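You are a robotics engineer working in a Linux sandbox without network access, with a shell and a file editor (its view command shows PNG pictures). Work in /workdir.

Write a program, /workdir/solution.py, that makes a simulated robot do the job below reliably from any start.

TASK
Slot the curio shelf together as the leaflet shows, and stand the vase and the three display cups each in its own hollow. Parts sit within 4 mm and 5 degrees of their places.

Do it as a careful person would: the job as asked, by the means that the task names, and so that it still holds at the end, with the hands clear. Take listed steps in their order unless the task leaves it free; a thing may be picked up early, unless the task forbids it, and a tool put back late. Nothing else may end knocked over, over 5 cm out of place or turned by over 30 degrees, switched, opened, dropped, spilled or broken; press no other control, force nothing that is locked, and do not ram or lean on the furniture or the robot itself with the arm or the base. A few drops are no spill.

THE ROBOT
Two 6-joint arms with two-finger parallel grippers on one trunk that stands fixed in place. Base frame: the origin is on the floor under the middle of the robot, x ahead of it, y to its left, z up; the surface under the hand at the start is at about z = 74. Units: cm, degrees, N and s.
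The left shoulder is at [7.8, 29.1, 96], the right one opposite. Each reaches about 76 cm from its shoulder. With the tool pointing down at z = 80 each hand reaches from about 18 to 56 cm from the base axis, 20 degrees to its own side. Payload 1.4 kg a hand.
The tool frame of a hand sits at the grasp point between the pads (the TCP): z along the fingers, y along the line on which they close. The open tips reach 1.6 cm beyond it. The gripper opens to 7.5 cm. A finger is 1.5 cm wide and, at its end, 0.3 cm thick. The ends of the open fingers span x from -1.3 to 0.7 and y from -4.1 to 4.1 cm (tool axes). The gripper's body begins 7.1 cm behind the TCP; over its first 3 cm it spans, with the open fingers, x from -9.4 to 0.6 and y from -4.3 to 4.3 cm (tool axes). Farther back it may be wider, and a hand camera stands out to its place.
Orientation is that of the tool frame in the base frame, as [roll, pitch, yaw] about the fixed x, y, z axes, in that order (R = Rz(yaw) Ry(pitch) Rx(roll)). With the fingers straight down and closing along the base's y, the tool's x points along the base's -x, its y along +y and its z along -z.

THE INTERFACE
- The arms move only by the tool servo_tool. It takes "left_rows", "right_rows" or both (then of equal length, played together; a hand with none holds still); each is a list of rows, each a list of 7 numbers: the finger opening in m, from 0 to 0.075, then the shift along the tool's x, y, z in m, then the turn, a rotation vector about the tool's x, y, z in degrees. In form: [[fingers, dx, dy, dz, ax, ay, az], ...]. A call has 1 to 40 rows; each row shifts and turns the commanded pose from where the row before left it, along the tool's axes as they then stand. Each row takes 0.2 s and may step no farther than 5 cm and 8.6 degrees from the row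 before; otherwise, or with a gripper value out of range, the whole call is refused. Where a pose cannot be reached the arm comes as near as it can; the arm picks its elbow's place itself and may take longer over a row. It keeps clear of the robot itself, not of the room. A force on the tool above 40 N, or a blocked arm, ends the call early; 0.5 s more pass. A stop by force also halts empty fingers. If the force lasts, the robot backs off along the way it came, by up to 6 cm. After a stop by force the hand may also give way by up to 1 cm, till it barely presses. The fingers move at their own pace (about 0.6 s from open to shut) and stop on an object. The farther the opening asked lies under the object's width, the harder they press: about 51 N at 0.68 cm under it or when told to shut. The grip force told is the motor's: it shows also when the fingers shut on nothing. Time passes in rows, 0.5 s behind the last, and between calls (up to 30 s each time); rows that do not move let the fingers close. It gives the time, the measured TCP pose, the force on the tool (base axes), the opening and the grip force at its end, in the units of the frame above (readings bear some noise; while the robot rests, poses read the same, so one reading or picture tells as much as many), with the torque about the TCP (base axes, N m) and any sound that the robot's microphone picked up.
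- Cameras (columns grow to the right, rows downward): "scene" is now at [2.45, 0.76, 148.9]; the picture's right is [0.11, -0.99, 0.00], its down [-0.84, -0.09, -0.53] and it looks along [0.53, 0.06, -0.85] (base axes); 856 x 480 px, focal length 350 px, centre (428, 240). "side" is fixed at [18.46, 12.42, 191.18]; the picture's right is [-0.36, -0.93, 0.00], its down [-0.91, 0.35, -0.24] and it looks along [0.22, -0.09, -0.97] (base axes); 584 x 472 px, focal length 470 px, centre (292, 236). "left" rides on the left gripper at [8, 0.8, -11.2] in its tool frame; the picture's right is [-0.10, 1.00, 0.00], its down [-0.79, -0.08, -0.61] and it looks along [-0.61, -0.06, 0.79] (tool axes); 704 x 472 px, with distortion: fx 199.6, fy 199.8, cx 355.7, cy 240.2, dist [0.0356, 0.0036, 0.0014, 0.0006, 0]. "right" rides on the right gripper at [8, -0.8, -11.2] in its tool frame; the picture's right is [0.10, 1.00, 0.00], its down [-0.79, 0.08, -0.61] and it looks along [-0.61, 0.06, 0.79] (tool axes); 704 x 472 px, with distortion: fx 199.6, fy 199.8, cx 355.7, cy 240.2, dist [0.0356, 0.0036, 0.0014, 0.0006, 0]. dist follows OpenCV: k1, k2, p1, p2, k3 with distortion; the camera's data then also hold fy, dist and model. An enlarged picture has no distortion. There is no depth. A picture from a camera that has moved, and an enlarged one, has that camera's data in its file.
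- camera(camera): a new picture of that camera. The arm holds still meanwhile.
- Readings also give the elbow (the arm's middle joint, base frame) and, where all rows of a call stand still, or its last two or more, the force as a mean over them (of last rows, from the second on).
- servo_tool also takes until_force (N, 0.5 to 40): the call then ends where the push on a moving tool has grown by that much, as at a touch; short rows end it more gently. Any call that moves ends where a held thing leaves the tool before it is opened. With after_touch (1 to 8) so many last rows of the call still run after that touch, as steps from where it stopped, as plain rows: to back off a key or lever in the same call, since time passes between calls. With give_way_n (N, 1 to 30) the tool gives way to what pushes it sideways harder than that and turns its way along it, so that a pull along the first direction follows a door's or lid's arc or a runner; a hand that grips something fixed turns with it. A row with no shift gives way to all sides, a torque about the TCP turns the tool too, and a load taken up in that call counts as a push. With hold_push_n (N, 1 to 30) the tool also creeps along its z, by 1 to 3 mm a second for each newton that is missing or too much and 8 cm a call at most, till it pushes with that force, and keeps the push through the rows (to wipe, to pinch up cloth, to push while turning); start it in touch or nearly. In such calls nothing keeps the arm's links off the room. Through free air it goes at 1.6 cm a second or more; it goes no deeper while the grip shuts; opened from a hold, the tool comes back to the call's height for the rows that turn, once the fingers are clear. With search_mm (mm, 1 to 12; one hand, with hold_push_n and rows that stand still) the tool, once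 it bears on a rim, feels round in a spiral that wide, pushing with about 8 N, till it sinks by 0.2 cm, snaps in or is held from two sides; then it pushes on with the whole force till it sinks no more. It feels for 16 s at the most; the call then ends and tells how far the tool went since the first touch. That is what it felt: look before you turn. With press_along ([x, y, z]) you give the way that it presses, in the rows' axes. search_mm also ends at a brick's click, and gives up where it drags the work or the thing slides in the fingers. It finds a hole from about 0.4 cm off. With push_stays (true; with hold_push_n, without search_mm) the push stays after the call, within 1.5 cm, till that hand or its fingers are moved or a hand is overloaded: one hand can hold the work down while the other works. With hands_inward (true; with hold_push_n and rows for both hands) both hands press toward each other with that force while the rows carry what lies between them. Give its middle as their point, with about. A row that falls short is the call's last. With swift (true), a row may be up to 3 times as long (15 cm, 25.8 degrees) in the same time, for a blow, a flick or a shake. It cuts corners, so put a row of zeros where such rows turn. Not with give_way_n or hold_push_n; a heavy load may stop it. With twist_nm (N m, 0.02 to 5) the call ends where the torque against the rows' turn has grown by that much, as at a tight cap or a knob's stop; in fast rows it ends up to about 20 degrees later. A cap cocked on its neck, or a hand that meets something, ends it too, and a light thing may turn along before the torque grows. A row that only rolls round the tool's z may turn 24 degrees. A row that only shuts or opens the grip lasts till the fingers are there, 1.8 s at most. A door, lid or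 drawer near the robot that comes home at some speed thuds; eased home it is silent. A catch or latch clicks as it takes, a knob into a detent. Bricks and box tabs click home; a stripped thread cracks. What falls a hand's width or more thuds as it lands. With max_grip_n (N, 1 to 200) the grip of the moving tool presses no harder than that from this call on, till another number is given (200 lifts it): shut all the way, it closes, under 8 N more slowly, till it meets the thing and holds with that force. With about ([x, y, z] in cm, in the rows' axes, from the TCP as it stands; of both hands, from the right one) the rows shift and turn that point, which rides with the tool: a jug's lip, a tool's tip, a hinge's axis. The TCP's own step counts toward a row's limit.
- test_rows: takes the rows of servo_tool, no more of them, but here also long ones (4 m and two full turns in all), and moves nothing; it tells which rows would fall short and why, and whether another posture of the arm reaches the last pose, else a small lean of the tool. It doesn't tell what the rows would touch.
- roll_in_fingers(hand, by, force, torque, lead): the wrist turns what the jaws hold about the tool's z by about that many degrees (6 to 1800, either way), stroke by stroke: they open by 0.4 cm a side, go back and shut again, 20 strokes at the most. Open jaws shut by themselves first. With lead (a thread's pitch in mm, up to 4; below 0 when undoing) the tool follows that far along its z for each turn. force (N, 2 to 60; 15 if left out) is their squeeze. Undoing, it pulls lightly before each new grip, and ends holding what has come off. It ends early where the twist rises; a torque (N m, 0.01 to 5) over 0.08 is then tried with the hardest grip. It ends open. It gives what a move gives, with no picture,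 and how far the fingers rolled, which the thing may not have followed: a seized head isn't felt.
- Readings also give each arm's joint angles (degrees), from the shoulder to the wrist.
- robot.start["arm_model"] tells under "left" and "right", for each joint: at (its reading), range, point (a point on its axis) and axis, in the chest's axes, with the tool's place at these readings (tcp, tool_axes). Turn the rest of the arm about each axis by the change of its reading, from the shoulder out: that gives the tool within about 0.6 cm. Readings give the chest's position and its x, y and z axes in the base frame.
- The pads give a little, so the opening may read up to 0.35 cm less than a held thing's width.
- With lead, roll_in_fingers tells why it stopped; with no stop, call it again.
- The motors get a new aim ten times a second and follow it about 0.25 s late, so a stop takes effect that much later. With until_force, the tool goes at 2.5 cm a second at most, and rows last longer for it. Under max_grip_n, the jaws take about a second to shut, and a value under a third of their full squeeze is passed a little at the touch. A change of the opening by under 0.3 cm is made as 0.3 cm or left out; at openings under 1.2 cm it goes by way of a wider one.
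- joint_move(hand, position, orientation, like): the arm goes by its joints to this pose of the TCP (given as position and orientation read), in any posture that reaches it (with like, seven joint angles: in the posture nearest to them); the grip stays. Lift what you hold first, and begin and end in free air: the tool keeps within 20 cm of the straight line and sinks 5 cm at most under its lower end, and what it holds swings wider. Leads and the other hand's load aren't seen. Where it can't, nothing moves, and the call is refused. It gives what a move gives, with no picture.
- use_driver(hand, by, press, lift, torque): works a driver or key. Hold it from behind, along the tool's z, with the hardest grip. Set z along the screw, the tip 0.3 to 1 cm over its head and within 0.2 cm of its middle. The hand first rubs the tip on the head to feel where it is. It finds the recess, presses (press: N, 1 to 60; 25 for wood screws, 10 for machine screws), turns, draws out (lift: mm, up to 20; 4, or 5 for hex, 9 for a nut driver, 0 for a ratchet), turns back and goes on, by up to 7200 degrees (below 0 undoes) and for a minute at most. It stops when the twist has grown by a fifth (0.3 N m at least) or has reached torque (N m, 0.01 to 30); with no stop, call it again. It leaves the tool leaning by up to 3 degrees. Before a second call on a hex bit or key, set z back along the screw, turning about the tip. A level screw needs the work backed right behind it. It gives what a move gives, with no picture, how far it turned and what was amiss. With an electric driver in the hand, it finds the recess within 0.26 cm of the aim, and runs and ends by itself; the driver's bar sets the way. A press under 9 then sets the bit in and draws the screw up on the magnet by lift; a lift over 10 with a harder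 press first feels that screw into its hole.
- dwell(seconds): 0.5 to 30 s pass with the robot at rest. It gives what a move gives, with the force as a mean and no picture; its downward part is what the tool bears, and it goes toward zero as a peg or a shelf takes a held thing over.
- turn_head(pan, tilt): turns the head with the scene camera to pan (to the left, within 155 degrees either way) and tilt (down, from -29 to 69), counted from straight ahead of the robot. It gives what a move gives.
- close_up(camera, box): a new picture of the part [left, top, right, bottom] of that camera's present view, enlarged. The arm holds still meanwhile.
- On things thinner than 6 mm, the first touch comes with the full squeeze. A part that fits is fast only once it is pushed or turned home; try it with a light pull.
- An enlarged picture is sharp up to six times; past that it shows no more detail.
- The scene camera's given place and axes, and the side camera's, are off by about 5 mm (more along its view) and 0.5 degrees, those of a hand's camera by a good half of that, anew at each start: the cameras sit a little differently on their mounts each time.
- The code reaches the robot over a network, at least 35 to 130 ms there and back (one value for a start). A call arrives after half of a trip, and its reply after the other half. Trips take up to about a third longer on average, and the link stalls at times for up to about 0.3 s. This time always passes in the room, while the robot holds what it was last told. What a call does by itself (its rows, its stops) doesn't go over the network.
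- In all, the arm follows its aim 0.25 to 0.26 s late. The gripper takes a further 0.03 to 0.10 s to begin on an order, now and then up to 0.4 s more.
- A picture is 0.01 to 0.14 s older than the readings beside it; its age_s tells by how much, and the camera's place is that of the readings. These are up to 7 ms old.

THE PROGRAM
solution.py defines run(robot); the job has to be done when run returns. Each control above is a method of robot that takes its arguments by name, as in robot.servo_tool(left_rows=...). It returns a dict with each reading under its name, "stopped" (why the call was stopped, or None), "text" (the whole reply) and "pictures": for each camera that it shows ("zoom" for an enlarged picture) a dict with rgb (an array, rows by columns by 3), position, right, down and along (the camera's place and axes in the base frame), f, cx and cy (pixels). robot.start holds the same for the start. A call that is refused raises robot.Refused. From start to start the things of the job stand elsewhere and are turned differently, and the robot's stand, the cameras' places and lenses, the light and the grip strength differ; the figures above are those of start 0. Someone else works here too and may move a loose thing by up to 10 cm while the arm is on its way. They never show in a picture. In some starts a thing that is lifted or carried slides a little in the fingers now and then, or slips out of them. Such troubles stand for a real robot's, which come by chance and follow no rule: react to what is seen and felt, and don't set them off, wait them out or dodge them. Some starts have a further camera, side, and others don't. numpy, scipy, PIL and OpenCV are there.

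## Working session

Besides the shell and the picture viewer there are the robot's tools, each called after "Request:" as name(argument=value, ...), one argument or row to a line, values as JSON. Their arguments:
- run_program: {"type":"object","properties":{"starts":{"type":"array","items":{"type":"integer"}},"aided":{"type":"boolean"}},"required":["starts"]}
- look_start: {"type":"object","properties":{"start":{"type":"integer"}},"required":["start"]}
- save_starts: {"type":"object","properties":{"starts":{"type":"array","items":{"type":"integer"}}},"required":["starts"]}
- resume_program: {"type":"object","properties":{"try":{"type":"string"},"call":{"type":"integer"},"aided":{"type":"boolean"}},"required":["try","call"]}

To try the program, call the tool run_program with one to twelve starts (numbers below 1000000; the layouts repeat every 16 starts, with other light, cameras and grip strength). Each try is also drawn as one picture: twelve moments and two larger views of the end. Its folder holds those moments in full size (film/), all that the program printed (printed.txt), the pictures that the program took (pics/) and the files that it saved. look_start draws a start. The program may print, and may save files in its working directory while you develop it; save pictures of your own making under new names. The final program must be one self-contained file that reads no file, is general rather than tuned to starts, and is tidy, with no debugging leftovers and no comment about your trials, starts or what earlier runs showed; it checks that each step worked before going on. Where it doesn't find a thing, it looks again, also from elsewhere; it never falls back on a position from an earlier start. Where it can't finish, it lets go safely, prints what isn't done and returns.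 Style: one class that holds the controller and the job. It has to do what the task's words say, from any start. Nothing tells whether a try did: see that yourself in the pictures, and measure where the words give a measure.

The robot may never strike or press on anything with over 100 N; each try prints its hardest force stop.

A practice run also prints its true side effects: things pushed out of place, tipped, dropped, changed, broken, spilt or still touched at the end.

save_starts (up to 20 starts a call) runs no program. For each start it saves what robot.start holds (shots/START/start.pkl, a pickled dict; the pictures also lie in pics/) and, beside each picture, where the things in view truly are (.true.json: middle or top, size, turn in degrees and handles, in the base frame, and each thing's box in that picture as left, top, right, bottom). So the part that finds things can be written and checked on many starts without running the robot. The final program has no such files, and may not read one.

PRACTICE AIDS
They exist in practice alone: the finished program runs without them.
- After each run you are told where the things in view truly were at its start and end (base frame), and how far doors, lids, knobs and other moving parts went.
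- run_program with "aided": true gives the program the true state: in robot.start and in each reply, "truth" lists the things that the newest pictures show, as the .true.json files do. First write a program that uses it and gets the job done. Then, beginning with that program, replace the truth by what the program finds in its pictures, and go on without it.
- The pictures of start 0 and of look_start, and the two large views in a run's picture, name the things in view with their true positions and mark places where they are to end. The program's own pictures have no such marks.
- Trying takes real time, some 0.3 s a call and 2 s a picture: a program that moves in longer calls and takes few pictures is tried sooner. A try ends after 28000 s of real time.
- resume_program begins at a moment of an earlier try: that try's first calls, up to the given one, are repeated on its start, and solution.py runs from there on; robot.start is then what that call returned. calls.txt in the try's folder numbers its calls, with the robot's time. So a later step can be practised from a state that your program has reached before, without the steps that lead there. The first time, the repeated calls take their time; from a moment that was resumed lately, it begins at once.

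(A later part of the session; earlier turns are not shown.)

```bash
cd /workdir && cat src/c_vision.py src/e_world.py
```

```text
# ---------------------------------------------------------------------------- pictures

CAMERA_MOUNTS = {
    side: frame(np.array([[-0.0975 * s, 0.9952, 0], [-0.787, -0.077 * s, -0.612],
                          [-0.609, -0.0597 * s, 0.791]]).T, [8, 0.8 * s, -11.2])
    for side, s in SIDES.items()}
DIRECTIONS = 12


def picture_pose(picture):
    return frame(np.c_[picture["right"], picture["down"], picture["along"]], picture["position"])


def make_view(camera, picture):
    """A picture without distortion, with its gradients relative to the local brightness."""
    smooth = cv2.GaussianBlur(picture["rgb"].astype(np.float32), (0, 0), 1.0)
    gain = 1 / (cv2.blur(smooth.mean(2), (7, 7)) + 25)[..., None]
    return SimpleNamespace(
        camera=camera, rgb=picture["rgb"], f=picture["f"], size=np.array(smooth.shape[1::-1]),
        centre=np.array([picture["cx"], picture["cy"]]) - 0.5, edge_maps=None,
        gx=cv2.Sobel(smooth, -1, 1, 0, scale=1 / 8) * gain,
        gy=cv2.Sobel(smooth, -1, 0, 1, scale=1 / 8) * gain)


def pixels(view, points):
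    return view.centre + view.f * points[..., :2] / np.maximum(points[..., 2:], 1e-3)


def lookup(image, spots):
    """The image's values at these pixels; beyond its border those at the border."""
    columns = np.clip(spots[..., 0] + 0.5, 0, image.shape[1] - 1).astype(int)
    rows = np.clip(spots[..., 1] + 0.5, 0, image.shape[0] - 1).astype(int)
    return image[rows, columns]


def tints(rgb):
    red, green, blue = np.moveaxis(np.log(cv2.GaussianBlur(rgb.astype(np.float32), (0, 0), 2) + 5), -1, 0)
    return np.dstack([red - green, blue - (red + green) / 2, (red + green + blue) / 3])


def likeness(tint, colour):
    mean, deviation = np.float32(COLOURS[colour])
    return np.exp(-0.5 * (((tint - mean) / deviation) ** 2).sum(-1))


def outline(shape, eye, focal):
    """Points and directions of the shape's edges that face an eye, all in the shape's frame."""
    if shape.edges is None:
        grid = shape.surface
        facing = dot(eye - grid[..., :3], grid[..., 3:])
        found = []
        for a, b in ((np.s_[:-1], np.s_[1:]), (np.s_[:, :-1], np.s_[:, 1:])):
            flips = facing[a] * facing[b] < 0
            share = (facing[a][flips] / (facing[a][flips] - facing[b][flips]))[:, None]
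            found.append(grid[a][flips] * (1 - share) + grid[b][flips] * share)
        points, normals = np.hsplit(np.vstack(found), 2)
        return points, unit(np.cross(normals, eye - points))
    edges = shape.edges
    rays = eye - edges[:, :3]
    first, second = dot(edges[:, 6:9], rays), dot(edges[:, 9:12], rays)
    narrower = np.minimum(first * edges[:, 12], second * edges[:, 13]) * focal / dot(rays, rays)
    shown = ((first > 0) != (second > 0)) | ((first > 0) & (narrower > 3))
    return edges[shown, :3], edges[shown, 3:6]


def image_normals(view, pose, points, directions):
    """The pixels of edge points and the edges' normals there; pose leads to the camera."""
    spots = pixels(view, carry(pose, points))
    way = unit(pixels(view, carry(pose, points + 0.01 * directions)) - spots)
    return spots, way[:, ::-1] * [-1, 1]


def edge_candidates(view, spots, normals, reach):
    """The four strongest parallel edges within reach of each spot: offsets and weights."""
    steps = np.arange(-reach - 1, reach + 2, dtype=np.float32)
    gx = gy = 0
    for aside in (-2, 0, 2):
        starts = spots + aside * normals[:, ::-1] * [1, -1]
        where = (starts[:, None] + steps[:, None] * normals[:, None]).astype(np.float32)
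        gx = gx + cv2.remap(view.gx, where, None, cv2.INTER_LINEAR) / 3
        gy = gy + cv2.remap(view.gy, where, None, cv2.INTER_LINEAR) / 3
    nx, ny = normals.T[..., None, None]
    across, along = norm(gx * nx + gy * ny, axis=2), norm(gx * ny - gy * nx, axis=2)
    before, here, after = across[:, :-2], across[:, 1:-1], across[:, 2:]
    strength = np.where((here > before) & (here >= after), here - 2 * along[:, 1:-1], 0)
    vertex = 0.5 * (before - after) / np.minimum(before - 2 * here + after, -1e-9)
    best = np.argsort(-strength, axis=1)[:, :4]
    return (np.take_along_axis(steps[1:-1] + np.clip(vertex, -0.5, 0.5), best, 1),
            np.take_along_axis(np.clip((strength - 0.012) / 0.04, 0, 1), best, 1))


def edge_maps(view):
    """For each direction, every pixel's distance to an edge that runs that way."""
    if view.edge_maps is None:
        xx, xy, yy = [cv2.GaussianBlur(dot(a, b), (0, 0), 0.8) for a, b in
                      ((view.gx, view.gx), (view.gx, view.gy), (view.gy, view.gy))]
        size, angle = 4000 * np.sqrt(np.hypot(xx - yy, 2 * xy)), np.arctan2(2 * xy, xx - yy) / 2
        found = cv2.Canny((size * np.cos(angle)).astype(np.int16),
                          (size * np.sin(angle)).astype(np.int16), 80, 140, L2gradient=True) > 0
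        masks = [found & (np.cos(2 * (angle - k * np.pi / DIRECTIONS)) > np.cos(32 * DEGREE))
                 for k in range(DIRECTIONS)]
        view.edge_maps = np.stack([cv2.distanceTransform(np.uint8(~m), cv2.DIST_L2, 3) for m in masks])
    return view.edge_maps


def edge_search(view, pose, points, directions, covariance, rng):
    """A random search for the motions (pose @ motion) that lay the edges best on the picture."""
    maps, scale = edge_maps(view), np.linalg.cholesky(covariance)
    spots, normals = image_normals(view, pose, points, directions)
    bins = np.round(np.arctan2(normals[:, 1], normals[:, 0]) / np.pi * DIRECTIONS).astype(int)

    def moved(trials):
        return pixels(view, carry(pose @ twist(trials @ scale.T), points))

    def score(trials, tolerance):
        u, v = np.moveaxis(np.clip(moved(trials) + 0.5, 0, view.size - 1).astype(int), -1, 0)
        agreement = 1 / (1 + (maps[bins % DIRECTIONS, v, u] / tolerance) ** 2)
        return agreement.mean(-1) - 0.004 * dot(trials, trials)

    trials = np.vstack([np.zeros(6), rng.normal(size=(2000, 6))])
    tolerance = max(2.0, np.median(norm(moved(trials[:50]) - spots, axis=-1)) / 4)
    trials = trials[np.argsort(-score(trials, tolerance))[:24]]
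    for step in 0.4 * 0.68 ** np.arange(7):
        brood = trials[:, None] + step * rng.normal(size=(len(trials), 800 // len(trials), 6))
        brood[:, 0] = trials
        scores = score(brood, tolerance)
        best = np.argsort(-scores.max(1))[:max(4, int(0.7 * len(trials)))]
        trials, tolerance = brood[best, scores.argmax(1)[best]], max(1.5, 0.75 * tolerance)
    places = moved(trials)
    distinct = [k for k in range(len(trials))
                if all(norm(places[k] - places[j], axis=1).mean() > 2 for j in range(k))]
    return twist(trials[distinct] @ scale.T)


# ---------------------------------------------------------------------------- the job

ANCHORED = spread(0, 0)
RESTING = spread((0.1, 0.1, 0), (0, 0, 0.3))
NUDGED = spread((0.5, 0.5, 0), (0, 0, 3))
SHIFTED = spread((1, 1, 0), (0, 0, 4))
STILL = spread((0.05, 0.05, 0), (0, 0, 0.1))
LYING = spread((0.25, 0.25, 0), (0, 0, 0.8))
SEATED = spread((0.05, 0.05, 0.03), 0.4)
UNSEATED = spread(0.4, 3)
HELD = spread((0.2, 0.15, 0.2), (0.7, 1.5, 0.7))
PINCHED = spread((0.2, 0.1, 0.2), (0.2, 1.5, 0.2))
SLID = spread((0.6, 0.1, 0.6), (0, 6, 0))
HEAD_PLAY = spread(0.15, 0.12)
HAND_PLAY = spread(0.2, 0.4)
# What lies between the readings and the true hand: the joints' offsets, their sag under
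# load, the arm's place on the chest, and a twist that holds near the present pose only.
BIAS_DOUBT = block_diag(np.diag(np.square([0.7, 1.2, 1.5, 2.5, 2, 2, 0, 0.01, 0.015, 0.04, 0.04, 0,
                                           0.6, 0.6, 0.6])), HAND_PLAY)
FOUND = 0.5
HAND_OVER_COST = 2.0
WORK_AREA = np.array(list(product((17, 88), (-48, 62), (TABLE,))), float)
TABLE_GRID = np.stack(np.meshgrid(np.arange(12, 96.0), np.arange(-50, 70.0), TABLE,
                                  indexing="ij"), -1)[:, :, 0]


class Trouble(Exception):
    """A step didn't go as planned."""


class CurioShelfJob:
    """Keeps a model of the table in step with the cameras and builds the shelf in it."""

    def __init__(self, robot):
        self.robot = robot
        self.reading = robot.start
        self.rng = np.random.default_rng(0)
        self.chest = frame(np.transpose(self.reading["chest axes"]), self.reading["chest position"])
        self.local, self.parent = {}, {}
        self.lenses = {side: make_view(f"{side} camera", robot.start["pictures"][side])
                       for side in SIDES}
        self.arms = {side: self.new_arm(side) for side in SIDES}
        for side in SIDES:
            self.update_hand(side)
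            self.put(f"{side} camera", CAMERA_MOUNTS[side], side)
        self.room = [block((-100, -200, 0), (200, 200, TABLE))] + placed(self.chest, CHEST_SOLIDS)
        self.bare = None
        self.built = {}

    # ------------------------------------------------------------------ the model

    def put(self, name, local, parent=None):
        self.local[name], self.parent[name] = local, parent

    def chain(self, name):
        return [name] + self.chain(self.parent[name]) if name else []

    def pose(self, name):
        return self.pose(self.parent[name]) @ self.local[name] if name else SAME

    def pivot(self, name):
        """The frame in which a frame's twists are told: its origin with its parent's axes."""
        return self.pose(self.parent[name]) @ shift(*self.local[name][:3, 3])

    def attach(self, name, parent):
        self.put(name, inv(self.pose(parent)) @ self.pose(name), parent)

    def forget(self, name):
        for other in self.family(name):
            del self.local[other], self.parent[other]

    def parts(self):
        return [name for name in self.local if name in SHAPES]

    def family(self, name):
        """The part and all that stands in it or on it."""
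        return [other for other in self.parts() if name in self.chain(other)]

    def solids(self, without=()):
        return [s for name in self.parts() if name not in without
                for s in placed(self.pose(name), SHAPES[name].solids)]

    def arm_solids(self, side, with_camera=True):
        arm, hand = self.arms[side], self.pose(side)
        solids = placed(hand, hand_solids(self.reading[f"{side}_width"]) + CAMERA_SOLIDS * with_camera)
        links = self.chest @ arm_frames(arm.sign, arm.joints)
        return (solids + placed(links[1], LINK_SOLIDS)
                + placed(links[2] @ turn(Y, -ELBOW_BEND), LINK_SOLIDS))

    def blinds(self, camera, without=()):
        """All that can stand in this camera's way."""
        return self.solids(without) + self.room[1:2] + [
            s for side in SIDES for s in self.arm_solids(side, self.parent[camera] != side)]

    # ------------------------------------------------------------------ fitting to pictures

    def visible_edges(self, view, names):
        """For each part, well spaced points and directions of the edges that the view shows."""
        camera, found = self.pose(view.camera), {}
        for name in names:
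            relative = inv(camera) @ self.pose(name)
            points, directions = outline(SHAPES[name], inv(relative)[:3, 3], view.f)
            seen = carry(relative, points)
            spots = pixels(view, seen)
            framed = np.flatnonzero((seen[:, 2] > 2) & ((spots > 4) & (spots < view.size - 5)).all(1))
            kept = framed[np.unique((spots[framed] // 5) @ [1, 4096], return_index=True)[1]]
            found[name] = points[kept], directions[kept]
        spots = [carry(self.pose(name), found[name][0]) for name in names]
        behind = hidden(camera[:3, 3], np.vstack([np.empty((0, 3))] + spots), self.blinds(view.camera))
        masks = np.split(~behind, np.cumsum([len(s) for s in spots]))
        return {name: (found[name][0][m], found[name][1][m])
                for name, m in zip(names, masks) if m.sum() > 2}

    def moves(self, name, part, view):
        """1 if moving the frame `name` moves the part in the view, -1 if it moves the camera."""
        return (name in self.chain(part)) - (name in self.chain(view.camera))

    def subjects(self, view, names):
        """The parts that these frames move in the view; the leaflet is no landmark."""
        return [part for part in self.parts() if any(self.moves(name, part, view) for name in names)
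                and (part != "leaflet" or part in names)]

    def match_edges(self, views, names, reach):
        """Where the pictures have edges near those of the parts that these frames move."""
        matches = []
        for view in views:
            for part, (points, directions) in self.visible_edges(view, self.subjects(view, names)).items():
                relative = inv(self.pose(view.camera)) @ self.pose(part)
                spots, normals = image_normals(view, relative, points, directions)
                offsets, weights = edge_candidates(view, spots, normals, reach)
                matches.append((view, part, points, normals,
                                dot(spots, normals)[:, None] + offsets, weights))
        return matches

    def fit(self, views, priors, reaches=(6, 3, 2)):
        """Moves the frames in `priors`, as far as their covariances allow, till the model's
        edges lie on the pictured ones. Gives each part's count of met and of expected edge
        points, and each frame's remaining covariance."""
        names, start = list(priors), dict(self.local)
        slots = {name: slice(6 * k, 6 * k + 6) for k, name in enumerate(names)}
        firmness = block_diag(*[inv(priors[name]) for name in names])
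        for reach in reaches:
            matches = self.match_edges(views, names, reach)
            for scale in np.maximum(reach * np.array([0.6, 0.45, 0.35]), 0.8):
                drift = np.concatenate([offset(start[n], self.local[n]) for n in names])
                normal, pull, hits = firmness.copy(), -firmness @ drift, {}
                for view, part, points, normals, places, weights in matches:
                    camera, world = self.pose(view.camera), carry(self.pose(part), points)
                    seen = carry(inv(camera), world)
                    misses = places - dot(pixels(view, seen), normals)[:, None]
                    met = ((weights > 0.15) & (np.abs(misses) < 1.3)).any(1)
                    hits[part] = hits.get(part, 0) + np.array([met.sum(), len(met)])
                    weights = weights / (1 + (misses / scale) ** 2) ** 2 / (2 * scale) ** 2
                    miss = np.take_along_axis(misses, weights.argmax(1)[:, None], 1)[:, 0]
                    slope = rotate(camera, view.f / seen[:, 2:] * np.c_[
                        normals, -dot(normals, seen[:, :2]) / seen[:, 2]])
                    columns, rows = [], []
                    for name in filter(lambda n: self.moves(n, part, view), names):
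                        back = inv(self.pivot(name))
                        push = self.moves(name, part, view) * rotate(back, slope)
                        rows += [push, np.cross(carry(back, world), push)]
                        columns += range(slots[name].start, slots[name].stop)
                    rows = np.hstack(rows)
                    weighted = rows.T * weights.max(1)
                    normal[np.ix_(columns, columns)] += weighted @ rows
                    pull[columns] += weighted @ miss
                for name, step in zip(names, np.linalg.solve(normal, pull).reshape(-1, 6)):
                    self.local[name] = nudged(self.local[name], step)
        covariance = inv(normal)
        return SimpleNamespace(hits=hits, covariance={n: covariance[s, s] for n, s in slots.items()})

    @staticmethod
    def agreement(result, names=None):
        """The share of the expected edge points that a fit has met."""
        met, expected = sum((h for n, h in result.hits.items() if names is None or n in names),
                            np.zeros(2))
        return met / (expected + 10)

    def best_fit(self, views, priors, name, starts, favour=0.0):
        """Fits from each of these local poses of one frame and keeps the outcome that meets
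        the most of what the frame moves; the first start is favoured."""
        before, outcomes = dict(self.local), []
        judged = self.subjects(views[0], [name])
        for start in starts:
            self.local = {**before, name: start}
            result = self.fit(views, priors)
            outcomes.append((self.agreement(result, judged) + favour * (not outcomes), self.local, result))
        _, self.local, result = max(outcomes, key=lambda outcome: outcome[0])
        return result

    def guesses(self, view, name, covariance, count=2):
        """Local poses of a frame, within the covariance, at which the view's edges fit well."""
        edges = self.visible_edges(view, self.subjects(view, [name]))
        if not edges:
            return []
        relative = {p: inv(self.pivot(name)) @ self.pose(p) for p in edges}
        points = np.vstack([carry(relative[p], e[0]) for p, e in edges.items()])
        directions = np.vstack([rotate(relative[p], e[1]) for p, e in edges.items()])
        some = self.rng.permutation(len(points))[:200]
        motions = edge_search(view, inv(self.pose(view.camera)) @ self.pivot(name),
                              points[some], directions[some], covariance, self.rng)[:count]
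        motions = inv(motions) if name in self.chain(view.camera) else motions
        return list(nudged(self.local[name], untwist(motions)))

    # ------------------------------------------------------------------ finding things

    def zoom(self, camera, box):
        reply = self.robot.close_up(camera=camera, box=[float(v) for v in box])
        return reply["pictures"]["zoom"]

    def picture(self, camera, points, most):
        """A new view from a camera, enlarged up to `most` times around these points."""
        lens = self.lenses[camera]
        spots = np.clip(self.spots(lens, points), 0, lens.size)
        low, high = spots.min(0), spots.max(0)
        span = lens.size * np.clip(1.25 * ((high - low) / lens.size).max(), 1 / most, 1)
        corner = np.clip((low + high - span) / 2, 0, lens.size - span)
        return make_view(lens.camera, self.zoom(camera, [*corner, *(corner + span)]))

    def panorama(self):
        """The work area, put together from four enlarged pictures of the head's camera."""
        whole = self.lenses["scene"]
        corners = pixels(whole, carry(inv(self.pose("scene")), WORK_AREA))
        low, high = np.maximum(corners.min(0), 0), np.minimum(corners.max(0), whole.size)
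        gain = (1.96 * whole.size / (high - low)).min()
        span = whole.size / gain
        rgb = np.zeros((*(gain * (high - low)).astype(int)[::-1], 3), np.uint8)
        focal, centre = gain * whole.f, gain * (whole.centre + 0.5 - low)
        for corner in product(*zip(low, np.maximum(high - span, 0))):
            tile = self.zoom("scene", [*corner, *(corner + span)])
            ratio = focal / tile["f"]
            offset = centre - 0.5 - ratio * (np.array([tile["cx"], tile["cy"]]) - 0.5)
            cv2.warpAffine(tile["rgb"], np.c_[ratio * np.eye(2), offset], rgb.shape[1::-1], rgb,
                           cv2.INTER_LINEAR, cv2.BORDER_TRANSPARENT)
        return make_view("scene", {"rgb": rgb, "f": focal, "cx": centre[0], "cy": centre[1]})

    def spots(self, view, points):
        return pixels(view, carry(inv(self.pose(view.camera)), points))

    def table_tints(self, view):
        """The view's tints, measured against those of the bare table."""
        tint, ground = tints(view.rgb), TABLE_GRID[18:50, 35:90].reshape(-1, 3)
        spots = self.spots(view, ground)
        bare = ((spots > 0) & (spots < view.size)).all(1) & ~hidden(
            self.pose(view.camera)[:3, 3], ground, self.blinds(view.camera))
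        samples = lookup(tint, spots[bare] if bare.any() else spots)
        return tint - np.median(samples[samples[:, 2] >= np.median(samples[:, 2])], 0)

    def map_table(self, view, tint):
        """Finds the wall at the table's left edge, and the spots where the top is bare."""
        across = np.arange(30, 70, 0.25)
        strip = np.stack(np.broadcast_arrays(np.arange(30, 80.0)[:, None], across, TABLE), -1)
        lightness = np.median(lookup(tint, self.spots(view, strip))[..., 2], axis=0)
        wall = across[np.argmax(lightness[:-4] - lightness[4:]) + 2] + 0.5
        self.room[2:] = [block((-100, wall, 0), (200, wall + 50, 200))]
        bare = likeness(lookup(tint, self.spots(view, TABLE_GRID)), "table") > 0.15
        self.bare = np.uint8(bare & (TABLE_GRID[..., 1] < wall))

    def covered(self, view, without):
        """The view's pixels that known things or the robot fill."""
        camera = self.pose(view.camera)
        grid = np.stack(np.meshgrid(*[np.arange(3, n, 6) for n in view.size]), -1)
        far = 200 * np.dstack([(grid - view.centre) / view.f, np.ones(grid.shape[:2])])
        mask = hidden(camera[:3, 3], carry(camera, far.reshape(-1, 3)),
                      self.blinds(view.camera, without))
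        return cv2.resize(np.uint8(mask.reshape(grid.shape[:2])), view.size) > 0

    def colour_candidates(self, name, view, tint):
        """The resting poses on the table at which the view best has the part's colour."""
        shape, own = SHAPES[name], self.family(name)
        covered = self.covered(view, own)
        like = likeness(tint, shape.colour) + 0.5 * (name == "rack") * likeness(tint, "red wood")
        like[covered] = 0
        like[[0, -1]] = like[:, [0, -1]] = 0
        nearby = cv2.dilate(like, np.ones((21, 21)))
        like[covered] = 0.25
        found, apart = [], max(2.5, 0.6 * shape.half[1])
        for rest, yaws in rests(name):
            ground = TABLE_GRID.reshape(-1, 3)
            ground = ground[lookup(nearby, self.spots(view, ground + rest[:3, 3])) > 0.3]
            ground = ground[clearance(ground + rest[:3, 3], self.solids(own) + self.room[2:], 3) > 2]
            poses = np.concatenate([shift(*ground.T) @ (turn(Z, yaw) @ rest) for yaw in yaws])
            scores = np.concatenate([
                lookup(like, self.spots(view, carry(some, shape.inside))).mean(1)
                - 0.7 * lookup(like, self.spots(view, carry(some, shape.outside))).mean(1)
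                for some in np.split(poses, len(yaws))])
            for _ in range(3):
                if len(scores) and scores.max() > 0.12:
                    found.append((scores.max(), poses[scores.argmax()]))
                    scores[norm(poses[:, :3, 3] - found[-1][1][:3, 3], axis=1) < apart] = 0
        return [pose for score, pose in found if score > 0.6 * max(s for s, _ in found)]

    def search(self, view, name, poses, covariance):
        """Fits a loose part from around these poses, either way round; gives the agreement."""
        starts = []
        for pose, turned in product(poses, [SAME, HALF_TURN] if name in ONE_WAY else [SAME]):
            self.put(name, pose @ turned)
            starts += self.guesses(view, name, covariance)
        return self.agreement(self.best_fit([view], {name: NUDGED}, name, starts)) if starts else 0

    def find(self, name, view, tint):
        """Looks for a part on the table and adds it to the model."""
        poses = self.colour_candidates(name, view, tint)
        if self.search(view, name, poses, SHIFTED) < FOUND and poses:
            self.forget(name)
        return name in self.local

    def find_rack(self, view, tint):
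        """Finds the rack with its uprights, of which the tall one may be in any seat."""
        def fill(tall_seat):
            for k, name in enumerate(UPRIGHTS, 1 + tall_seat):
                self.put(name, rack_seats(name)[k % len(UPRIGHTS)], "rack")
            return self.agreement(self.fit([view], {"rack": RESTING}, (3,)))

        poses = self.colour_candidates("rack", view, tint)
        if poses:
            self.put("rack", poses[0])
            fill(0)
            self.search(view, "rack", [p @ turn(Z, a) for p in poses for a in (0, 90)], SHIFTED)
            if fill(max(range(len(UPRIGHTS)), key=fill)) < FOUND:
                self.forget("rack")

    def find_missing(self, view, tint):
        """Adds to the model whatever it lacks and the view shows."""
        for name in ["leaflet", "plinth"] + BOARDS + ["rack"] + VESSELS + UPRIGHTS:
            if name == "rack" and not any(n in self.local for n in UPRIGHTS):
                self.find_rack(view, tint)
            elif name not in self.local:
                self.find(name, view, tint)

    def loose(self):
        return [name for name in self.parts() if self.parent[name] is None]

    def belied(self, result, name):
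        """Whether the pictures should show enough of a part, and don't."""
        met, expected = result.hits.get(name, (0, 0))
        return expected > 20 and met < 0.4 * expected

    def follow_moved(self, view, tint):
        """Finds the plinth and the rack anew if they were moved; drops other parts that were."""
        def check():
            return self.fit([view], {name: self.prior(name) for name in self.parts()}, (3, 2))

        result = check()
        for name in ("plinth", "rack"):
            if self.belied(result, name):
                poses = self.colour_candidates(name, view, tint) + [self.local[name]]
                turns = range(0, 360, 90) if name == "rack" else [0]
                self.search(view, name, [pose @ turn(Z, a) for pose in poses for a in turns], SHIFTED)
                result = check()
        for name in BOARDS + UPRIGHTS + VESSELS:
            if self.belied(result, name) and self.parent[name] not in SIDES:
                self.forget(name)
        self.built = {step: name for step, name in self.built.items() if name in self.local}

    def survey(self, view):
        """Brings the model in line with a view from the head, and places that camera better."""
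        tint = self.table_tints(view)
        self.map_table(view, tint)
        if self.parts():
            self.follow_moved(view, tint)
        for _ in range(2):
            self.find_missing(view, tint)
            result = self.fit([view], {"scene": self.scene_doubt,
                                       **dict.fromkeys(self.loose(), NUDGED)}, (4, 2, 2))
            for name in self.loose():
                if name in ONE_WAY or self.agreement(result, self.family(name)) < 0.7:
                    self.search(view, name, [self.local[name]], SHIFTED)
        self.scene_doubt = result.covariance["scene"]
        self.map_table(view, tint)
```

```bash
cd /workdir && cat src/f_arms.py src/g_plan.py
```

```text
    # ------------------------------------------------------------------ the arms

    def new_arm(self, side):
        """An arm's state: its readings, the readings aimed at and the angles commanded for that."""
        joints = np.delete(self.reading[f"{side}_joint angles"], 2)
        return SimpleNamespace(sign=SIDES[side], joints=joints, aim=joints, command=joints,
                               way=np.zeros(6), opening=WIDE_OPEN, grip=None, parked=False,
                               bias=np.zeros(len(BIAS_DOUBT)), doubt=BIAS_DOUBT.copy())

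    def hand_model(self, side, joints, bias):
        """Where the hand truly is at these readings."""
        frames = arm_frames(SIDES[side], joints)
        centre = carry(frames[..., -1, :, :], HAND_CENTRE[None])[..., 0, :]
        load = jacobian(SIDES[side], frames, centre)[..., 2] / DEGREE
        tool = arm_frames(SIDES[side], joints + bias[..., :6] + bias[..., 6:12] * load)[..., -1, :, :]
        trim = np.broadcast_to(bias[..., 15:], tool.shape[:-2] + (6,))
        return nudged(shift(*bias[..., 12:15].T) @ self.chest @ tool, trim)

    def update_hand(self, side):
        self.put(side, self.hand_model(side, self.arms[side].joints, self.arms[side].bias))

    def hand_doubt(self, side):
        """The covariance of the hand's pose, and how that pose hangs on the arm's biases."""
        arm, step = self.arms[side], 1e-4
        varied = self.hand_model(side, arm.joints, arm.bias + step * np.eye(len(arm.bias)))
        slopes = offset(self.hand_model(side, arm.joints, arm.bias), varied).T / step
        return slopes @ arm.doubt @ slopes.T, slopes

    def learn_hand(self, side, covariance):
        """Takes the hand's pose, as just fitted to pictures, into the arm's biases."""
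        arm, (expected, slopes) = self.arms[side], self.hand_doubt(side)
        gain = arm.doubt @ slopes.T @ inv(expected)
        arm.bias += gain @ offset(self.hand_model(side, arm.joints, arm.bias), self.pose(side))
        arm.bias[15:] += offset(self.hand_model(side, arm.joints, arm.bias), self.pose(side))
        arm.doubt -= gain @ (expected - covariance) @ gain.T
        arm.doubt[15:, 15:] += HAND_PLAY / 6

    def joints_for(self, side, hands):
        """The readings at which the hand is truly at these poses."""
        def solve(poses):
            return arm_joints(SIDES[side], inv(self.chest) @ poses)[0]

        joints = wanted = solve(hands)
        for _ in range(4):
            joints = joints + wanted - solve(self.hand_model(side, joints, self.arms[side].bias))
            joints[..., 2] = np.maximum(joints[..., 2], ELBOW_BEND + 8)
        return np.clip(joints, LOWEST + 2, HIGHEST - 2)

    def note(self, reply):
        self.reading = reply
        for side, arm in self.arms.items():
            arm.joints = np.delete(reply[f"{side}_joint angles"], 2)
            self.update_hand(side)

    def play(self, side, aims, rest=3, free=True, **options):
        """Leads an arm through these readings, commanding ahead of them by the joints' friction.

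        After a move through free air, what the readings lag is allowed for from then on."""
        arm = self.arms[side]
        commands, arm.parked = [arm.command], False
        for aim in aims:
            way = np.clip(arm.way + (aim - arm.aim) / 0.1, -1, 1)
            command = commands[-1] + aim - arm.aim + FRICTION * (way - arm.way)
            step = untwist(inv(arm_frames(arm.sign, commands[-1])[-1]) @ arm_frames(arm.sign, command)[-1])
            parts = 1 + int(max(norm(step[:3]) / 4.5, norm(step[3:]) / (8 * DEGREE)))
            commands += list(np.linspace(commands[-1], command, parts + 1)[1:])
            arm.aim, arm.way, arm.command = aim, way, command
        tools = arm_frames(arm.sign, np.array(commands + commands[-1:] * rest))[:, -1]
        steps = untwist(inv(tools[:-1]) @ tools[1:]).round(9)
        rows = np.c_[np.full(len(steps), arm.opening / 100), steps[:, :3] / 100, steps[:, 3:] / DEGREE]
        for end in range((len(rows) - 1) % 40 + 1, len(rows) + 1, 40):
            self.note(self.robot.servo_tool(**{f"{side}_rows": rows[max(end - 40, 0):end].tolist()},
                                            **options))
            if self.reading["stopped"] or "out of reach" in self.reading["text"]:
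                arm.aim, arm.command, arm.way = arm.joints, arm.joints, np.zeros(6)
                raise Trouble(f"the {side} arm stopped: {self.reading['stopped'] or 'out of reach'}")
        if free:
            arm.aim = arm.joints

    def set_fingers(self, side, opening, **options):
        self.arms[side].opening = opening
        self.play(side, [], rest=2, free=False, **options)

    def glide(self, side, hand, speed=0.7, free=True):
        """Moves the hand in a straight line from where it is aimed."""
        arm = self.arms[side]
        start = self.hand_model(side, arm.aim, arm.bias)
        line = self.joints_for(side, nudged(start, np.linspace(0, 1, 5)[:, None] * offset(start, hand)))
        self.play(side, paced(arm.sign, line + arm.aim - line[0], speed), free=free)

    def glide_by(self, side, way, speed=0.7, free=True):
        self.glide(side, shift(*way) @ self.hand_model(side, self.arms[side].aim, self.arms[side].bias),
                   speed, free)

    def move(self, side, hand, way):
        """Brings the hand to rest at a pose, heading this way.

        Every joint comes in from the same side each time, so that a second approach takes
        out what friction left of the first."""
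        arm = self.arms[side]
        far = np.abs(self.joints_for(side, hand) - arm.aim).max() > 12
        if far:
            arm.bias[15:] = arm.doubt[15:] = arm.doubt[:, 15:] = 0
            arm.doubt[15:, 15:] = HAND_PLAY
        goal, before = self.joints_for(side, shift(*np.outer(way, [0, -2.5])) @ hand)
        back = before - goal
        sides = np.where(np.abs(back) > RUN_UP / 3, np.sign(back), [1, -1, -1, 1, -1, 1])
        before = goal + sides * np.maximum(np.abs(back), RUN_UP)
        corners = self.path(side, before) if far else [arm.aim, before]
        run_in = 1 - np.linspace(1, 0, 9)[:, None] ** 2
        self.play(side, np.vstack([paced(arm.sign, corners, 2.8), before + run_in * (goal - before)]))

    def park(self, side):
        """Lifts an arm out of the way and out of the head's view."""
        arm = self.arms[side]
        if not arm.parked:
            self.play(side, paced(arm.sign, self.path(side, PARKED), 3), rest=2)
            arm.parked = True

    # ------------------------------------------------------------------ planning

    def arm_balls(self, side, joints, opening):
        """The centres of balls that fill the hand and the forearm."""
        frames = self.chest @ arm_frames(SIDES[side], joints)
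        elbow, forearm_end, wrist = (frames[..., k, None, :3, 3] for k in (2, 3, 4))
        forearm = elbow + np.linspace(0, 1, 5)[:, None] * (forearm_end - elbow)
        return np.concatenate([carry(frames[..., -1, :, :], hand_balls(opening)), forearm, wrist], -2)

    def strain(self, side, hands):
        """The joint angles for hand poses, and a cost that grows toward the arm's limits."""
        joints, spare = arm_joints(SIDES[side], inv(self.chest) @ hands)
        margin = np.minimum(joints - LOWEST, HIGHEST - joints).min(-1)
        cost = np.exp((9 - np.maximum(margin, 9)) / 6) + 3 * np.exp(-np.maximum(spare, 0) / 2)
        return joints, np.where((margin > 9) & (spare > 0.2), cost, np.inf)

    def awkwardness(self, side, parts, holds, obstacles):
        """For each part pose and grip, the cost of working there; endless where the arm can't.

        An empty hand comes and goes along its fingers, a loaded one goes straight up or down."""
        hands = (parts[:, None] @ [g.pose for g in holds])[:, :, None]
        joints, costs = self.strain(side, shift(z=[0, 0, 0, 2, 4]) @ hands @ shift(z=[0, -2.5, -5, 0, 0]))
        costs = costs.max(-1)
        reached = np.nonzero(np.isfinite(costs))
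        openings = np.array([[g.opening] for g in holds])[reached[1]]
        gaps = clearance(self.arm_balls(side, joints[reached], openings), obstacles, 7.5) - ARM_RADII
        crowding = (np.maximum(1 - gaps.min(1) / ARM_MARGINS, 0) ** 2).sum(1)
        costs[reached] += np.where((gaps / ARM_MARGINS).min((1, 2)) > 0.15, crowding, np.inf)
        return costs

    def taking_costs(self, name, extra=()):
        """For each hand, the cost of taking a part where it lies by each of its grips."""
        obstacles = self.room + self.solids(without=[name]) + list(extra)
        own = np.array([g.cost for g in GRIPS[name]])
        return {side: own + self.awkwardness(side, self.pose(name)[None], GRIPS[name], obstacles)[0]
                for side in SIDES}

    def in_reach(self, name, extra=()):
        return np.isfinite(list(self.taking_costs(name, extra).values())).any()

    def present_grip(self, name):
        """The grip in which a hand holds a part, as last seen."""
        return regripped(self.arms[self.parent[name]].grip, inv(self.local[name]))

    def free_spot(self, name):
        """Where a hand can put its part aside: the rack or the bare table, and the pose there."""
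        side, shape = self.parent[name], SHAPES[name]
        obstacles = self.room + self.solids(without=[name])
        room = cv2.distanceTransform(self.bare, cv2.DIST_L2, 3)
        ground = TABLE_GRID[::2, ::2][room[::2, ::2] > 2.5]
        ground = ground[np.argsort(norm(ground[:, :2] - [38, 12 * SIDES[side]], axis=1))[:250]]
        options = []
        if name in UPRIGHTS and "rack" in self.local:
            seats = self.pose("rack") @ rack_seats(name)
            empty = seats[clearance(seats[:, :3, 3], obstacles, 3) > 2]
            options.append(("rack", (empty[:, None] @ symmetries(name)).reshape(-1, 4, 4)))
        for rest in safe_rests(name):
            poses = (shift(*ground.T)[:, None] @ turn(Z, np.arange(0, 360, 20)) @ rest).reshape(-1, 4, 4)
            points = carry(poses, shape.cloud)
            gaps = np.minimum(lookup(room, (points - TABLE_GRID[0, 0])[..., 1::-1]),
                              clearance(points, obstacles[1:], 4))
            options.append((None, poses[gaps.min(1) > 2.5]))
        for base, poses in options:
            costs = (self.awkwardness(side, poses, [self.present_grip(name)], obstacles)[:, 0]
                     + norm(poses[:, :2, 3] - [38, 0], axis=1) / 15)
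            if np.isfinite(costs).any():
                return base, inv(self.pose(base)) @ poses[costs.argmin()]
        raise Trouble(f"there is no free spot for the {name}")

    def meeting(self, name, side, given, taken):
        """The cheapest pose of a part at which it can pass from this hand to the other."""
        count, rng = 1200, np.random.default_rng(1)
        turns = rng.normal(size=(count, 3)) * ([0, 0, 3] if name in VESSELS else 1.6)
        parts = twist(np.c_[rng.uniform((28, -14, 88), (42, 14, 108), (count, 3)), turns])
        arms = (side, given), (OTHER[side], taken)
        ways = [self.strain(s, parts[:, None] @ g.pose @ shift(z=[0, -7])) for s, g in arms]
        costs = sum(cost.max(1) + ((joints[:, 0, 4:] - [90, 0]) ** 2).sum(1) / 130 ** 2
                    for joints, cost in ways) + (parts[:, 2, 3] - 88) / 25
        best = np.argsort(costs)[:40]
        ours, theirs = [self.arm_balls(s, joints[best], g.opening)
                        for (s, g), (joints, _) in zip(arms, ways)]
        obstacles = self.room + self.solids(without=[name])
        gaps = [(clearance(centres, obstacles, 10) - ARM_RADII).min((1, 2)) for centres in (ours, theirs)]
        gaps += [(norm(a[:, 0, -6:, None] - b[:, 0, None], axis=-1) - ARM_RADII[-1] - ARM_RADII).min((1, 2))
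                 for a, b in ((ours, theirs), (theirs, ours))]
        gap = np.min(gaps, 0)
        costs = costs[best] + np.where(gap > 2.5, np.maximum(1 - gap / 6, 0) * 2, np.inf)
        return costs.min(), parts[best[costs.argmin()]]

    def plan(self, name, target):
        """The best way to bring a part to its target: the hand and grip that take it or hold
        it, and for a hand-over the other hand's grip and the pose at which they meet."""
        holds, obstacles = GRIPS[name], self.room + self.solids(without=[name])
        holder, own = self.parent[name], np.array([g.cost for g in holds])
        if holder in SIDES:
            firsts, taking = [self.present_grip(name)], {holder: np.zeros(1)}
        else:
            firsts, taking = holds, self.taking_costs(name)

        def placing(side, candidates):
            return self.awkwardness(side, target @ symmetries(name), candidates, obstacles).min(0)

        plans = []
        for side, costs in taking.items():
            costs = costs + placing(side, firsts)
            plans.append(SimpleNamespace(cost=costs.min(), side=side, grip=firsts[costs.argmin()],
                                         next_grip=None))
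        for side, costs in taking.items():
            if min(p.cost for p in plans) < costs.min() + HAND_OVER_COST + 1.5:
                continue
            some = np.argsort(costs)[:min(40, np.isfinite(costs).sum())]
            if len(some):
                last = own + placing(side, holds)
                lasts = np.argsort(last)[:20]
                back = own + HAND_OVER_COST + (clashes([holds[k] for k in lasts], holds)
                                               + last[lasts, None]).min(0)
                onward = np.minimum(own + placing(OTHER[side], holds), back + 2)
                pairs = costs[some, None] + clashes([firsts[k] for k in some], holds) + onward
                for i, k in zip(*np.unravel_index(np.argsort(pairs, None)[:150], pairs.shape)):
                    if pairs[i, k] + HAND_OVER_COST + 1.5 < min(p.cost for p in plans):
                        cost, where = self.meeting(name, side, firsts[some[i]], holds[k])
                        plans.append(SimpleNamespace(
                            cost=pairs[i, k] + HAND_OVER_COST + cost, side=side, grip=firsts[some[i]],
                            next_grip=holds[k], meeting=where))
        return min(plans, key=lambda p: p.cost)

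    def path(self, side, goal):
        """Corners, in joint angles, of a short way to the goal that keeps well clear of things."""
        arm, load = self.arms[side], self.family(side)
        obstacles = self.room + self.solids(without=load) + self.arm_solids(OTHER[side])
        cargo = np.vstack([np.empty((0, 3))] + [carry(self.local[n], SHAPES[n].cloud) for n in load])

        def corners(joints):
            raised = joints + np.outer([0, 0.12, 0.25, 0.5, 1], (PARKED - joints) * [0, 1, 1, 1, 0, 0])
            tool = self.chest @ arm_frames(arm.sign, joints)[-1]
            shifts = np.array([(0, 0, 6), (0, 0, 13), (0, 0, 22), (-8, 0, 3), (-15, 0, 7),
                               (0, 9 * arm.sign, 5), -10 * tool[:3, 2]])
            moved, costs = self.strain(side, shift(*shifts.T) @ tool)
            return np.vstack([raised, moved[np.isfinite(costs)]])

        def cost(starts, ends):
            joints = np.linspace(starts, ends, 20, axis=-2)
            tools = self.hand_model(side, joints, arm.bias)
            balls = self.arm_balls(side, joints + arm.bias[:6], self.reading[f"{side}_width"])
            gaps = np.minimum((clearance(balls, obstacles, 9) - ARM_RADII).min(-1),
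                              clearance(carry(tools, cargo), obstacles, 5).min(-1, initial=5))
            length = norm((ends - starts) * [1, 1, 0.7, 0.5, 0.4, 0.3], axis=-1)
            return length * (1 + (np.maximum(4.5 - gaps, 0) ** 4).mean(-1) / 3) + 500 * (gaps < 0).sum(-1)

        firsts, lasts = corners(arm.aim), corners(goal)
        total = (cost(*np.broadcast_arrays(arm.aim, firsts))[:, None] + cost(*np.broadcast_arrays(lasts, goal))
                 + cost(*np.broadcast_arrays(firsts[:, None], lasts)))
        first, last = np.unravel_index(total.argmin(), total.shape)
        return [arm.aim, firsts[first], lasts[last], goal]
```

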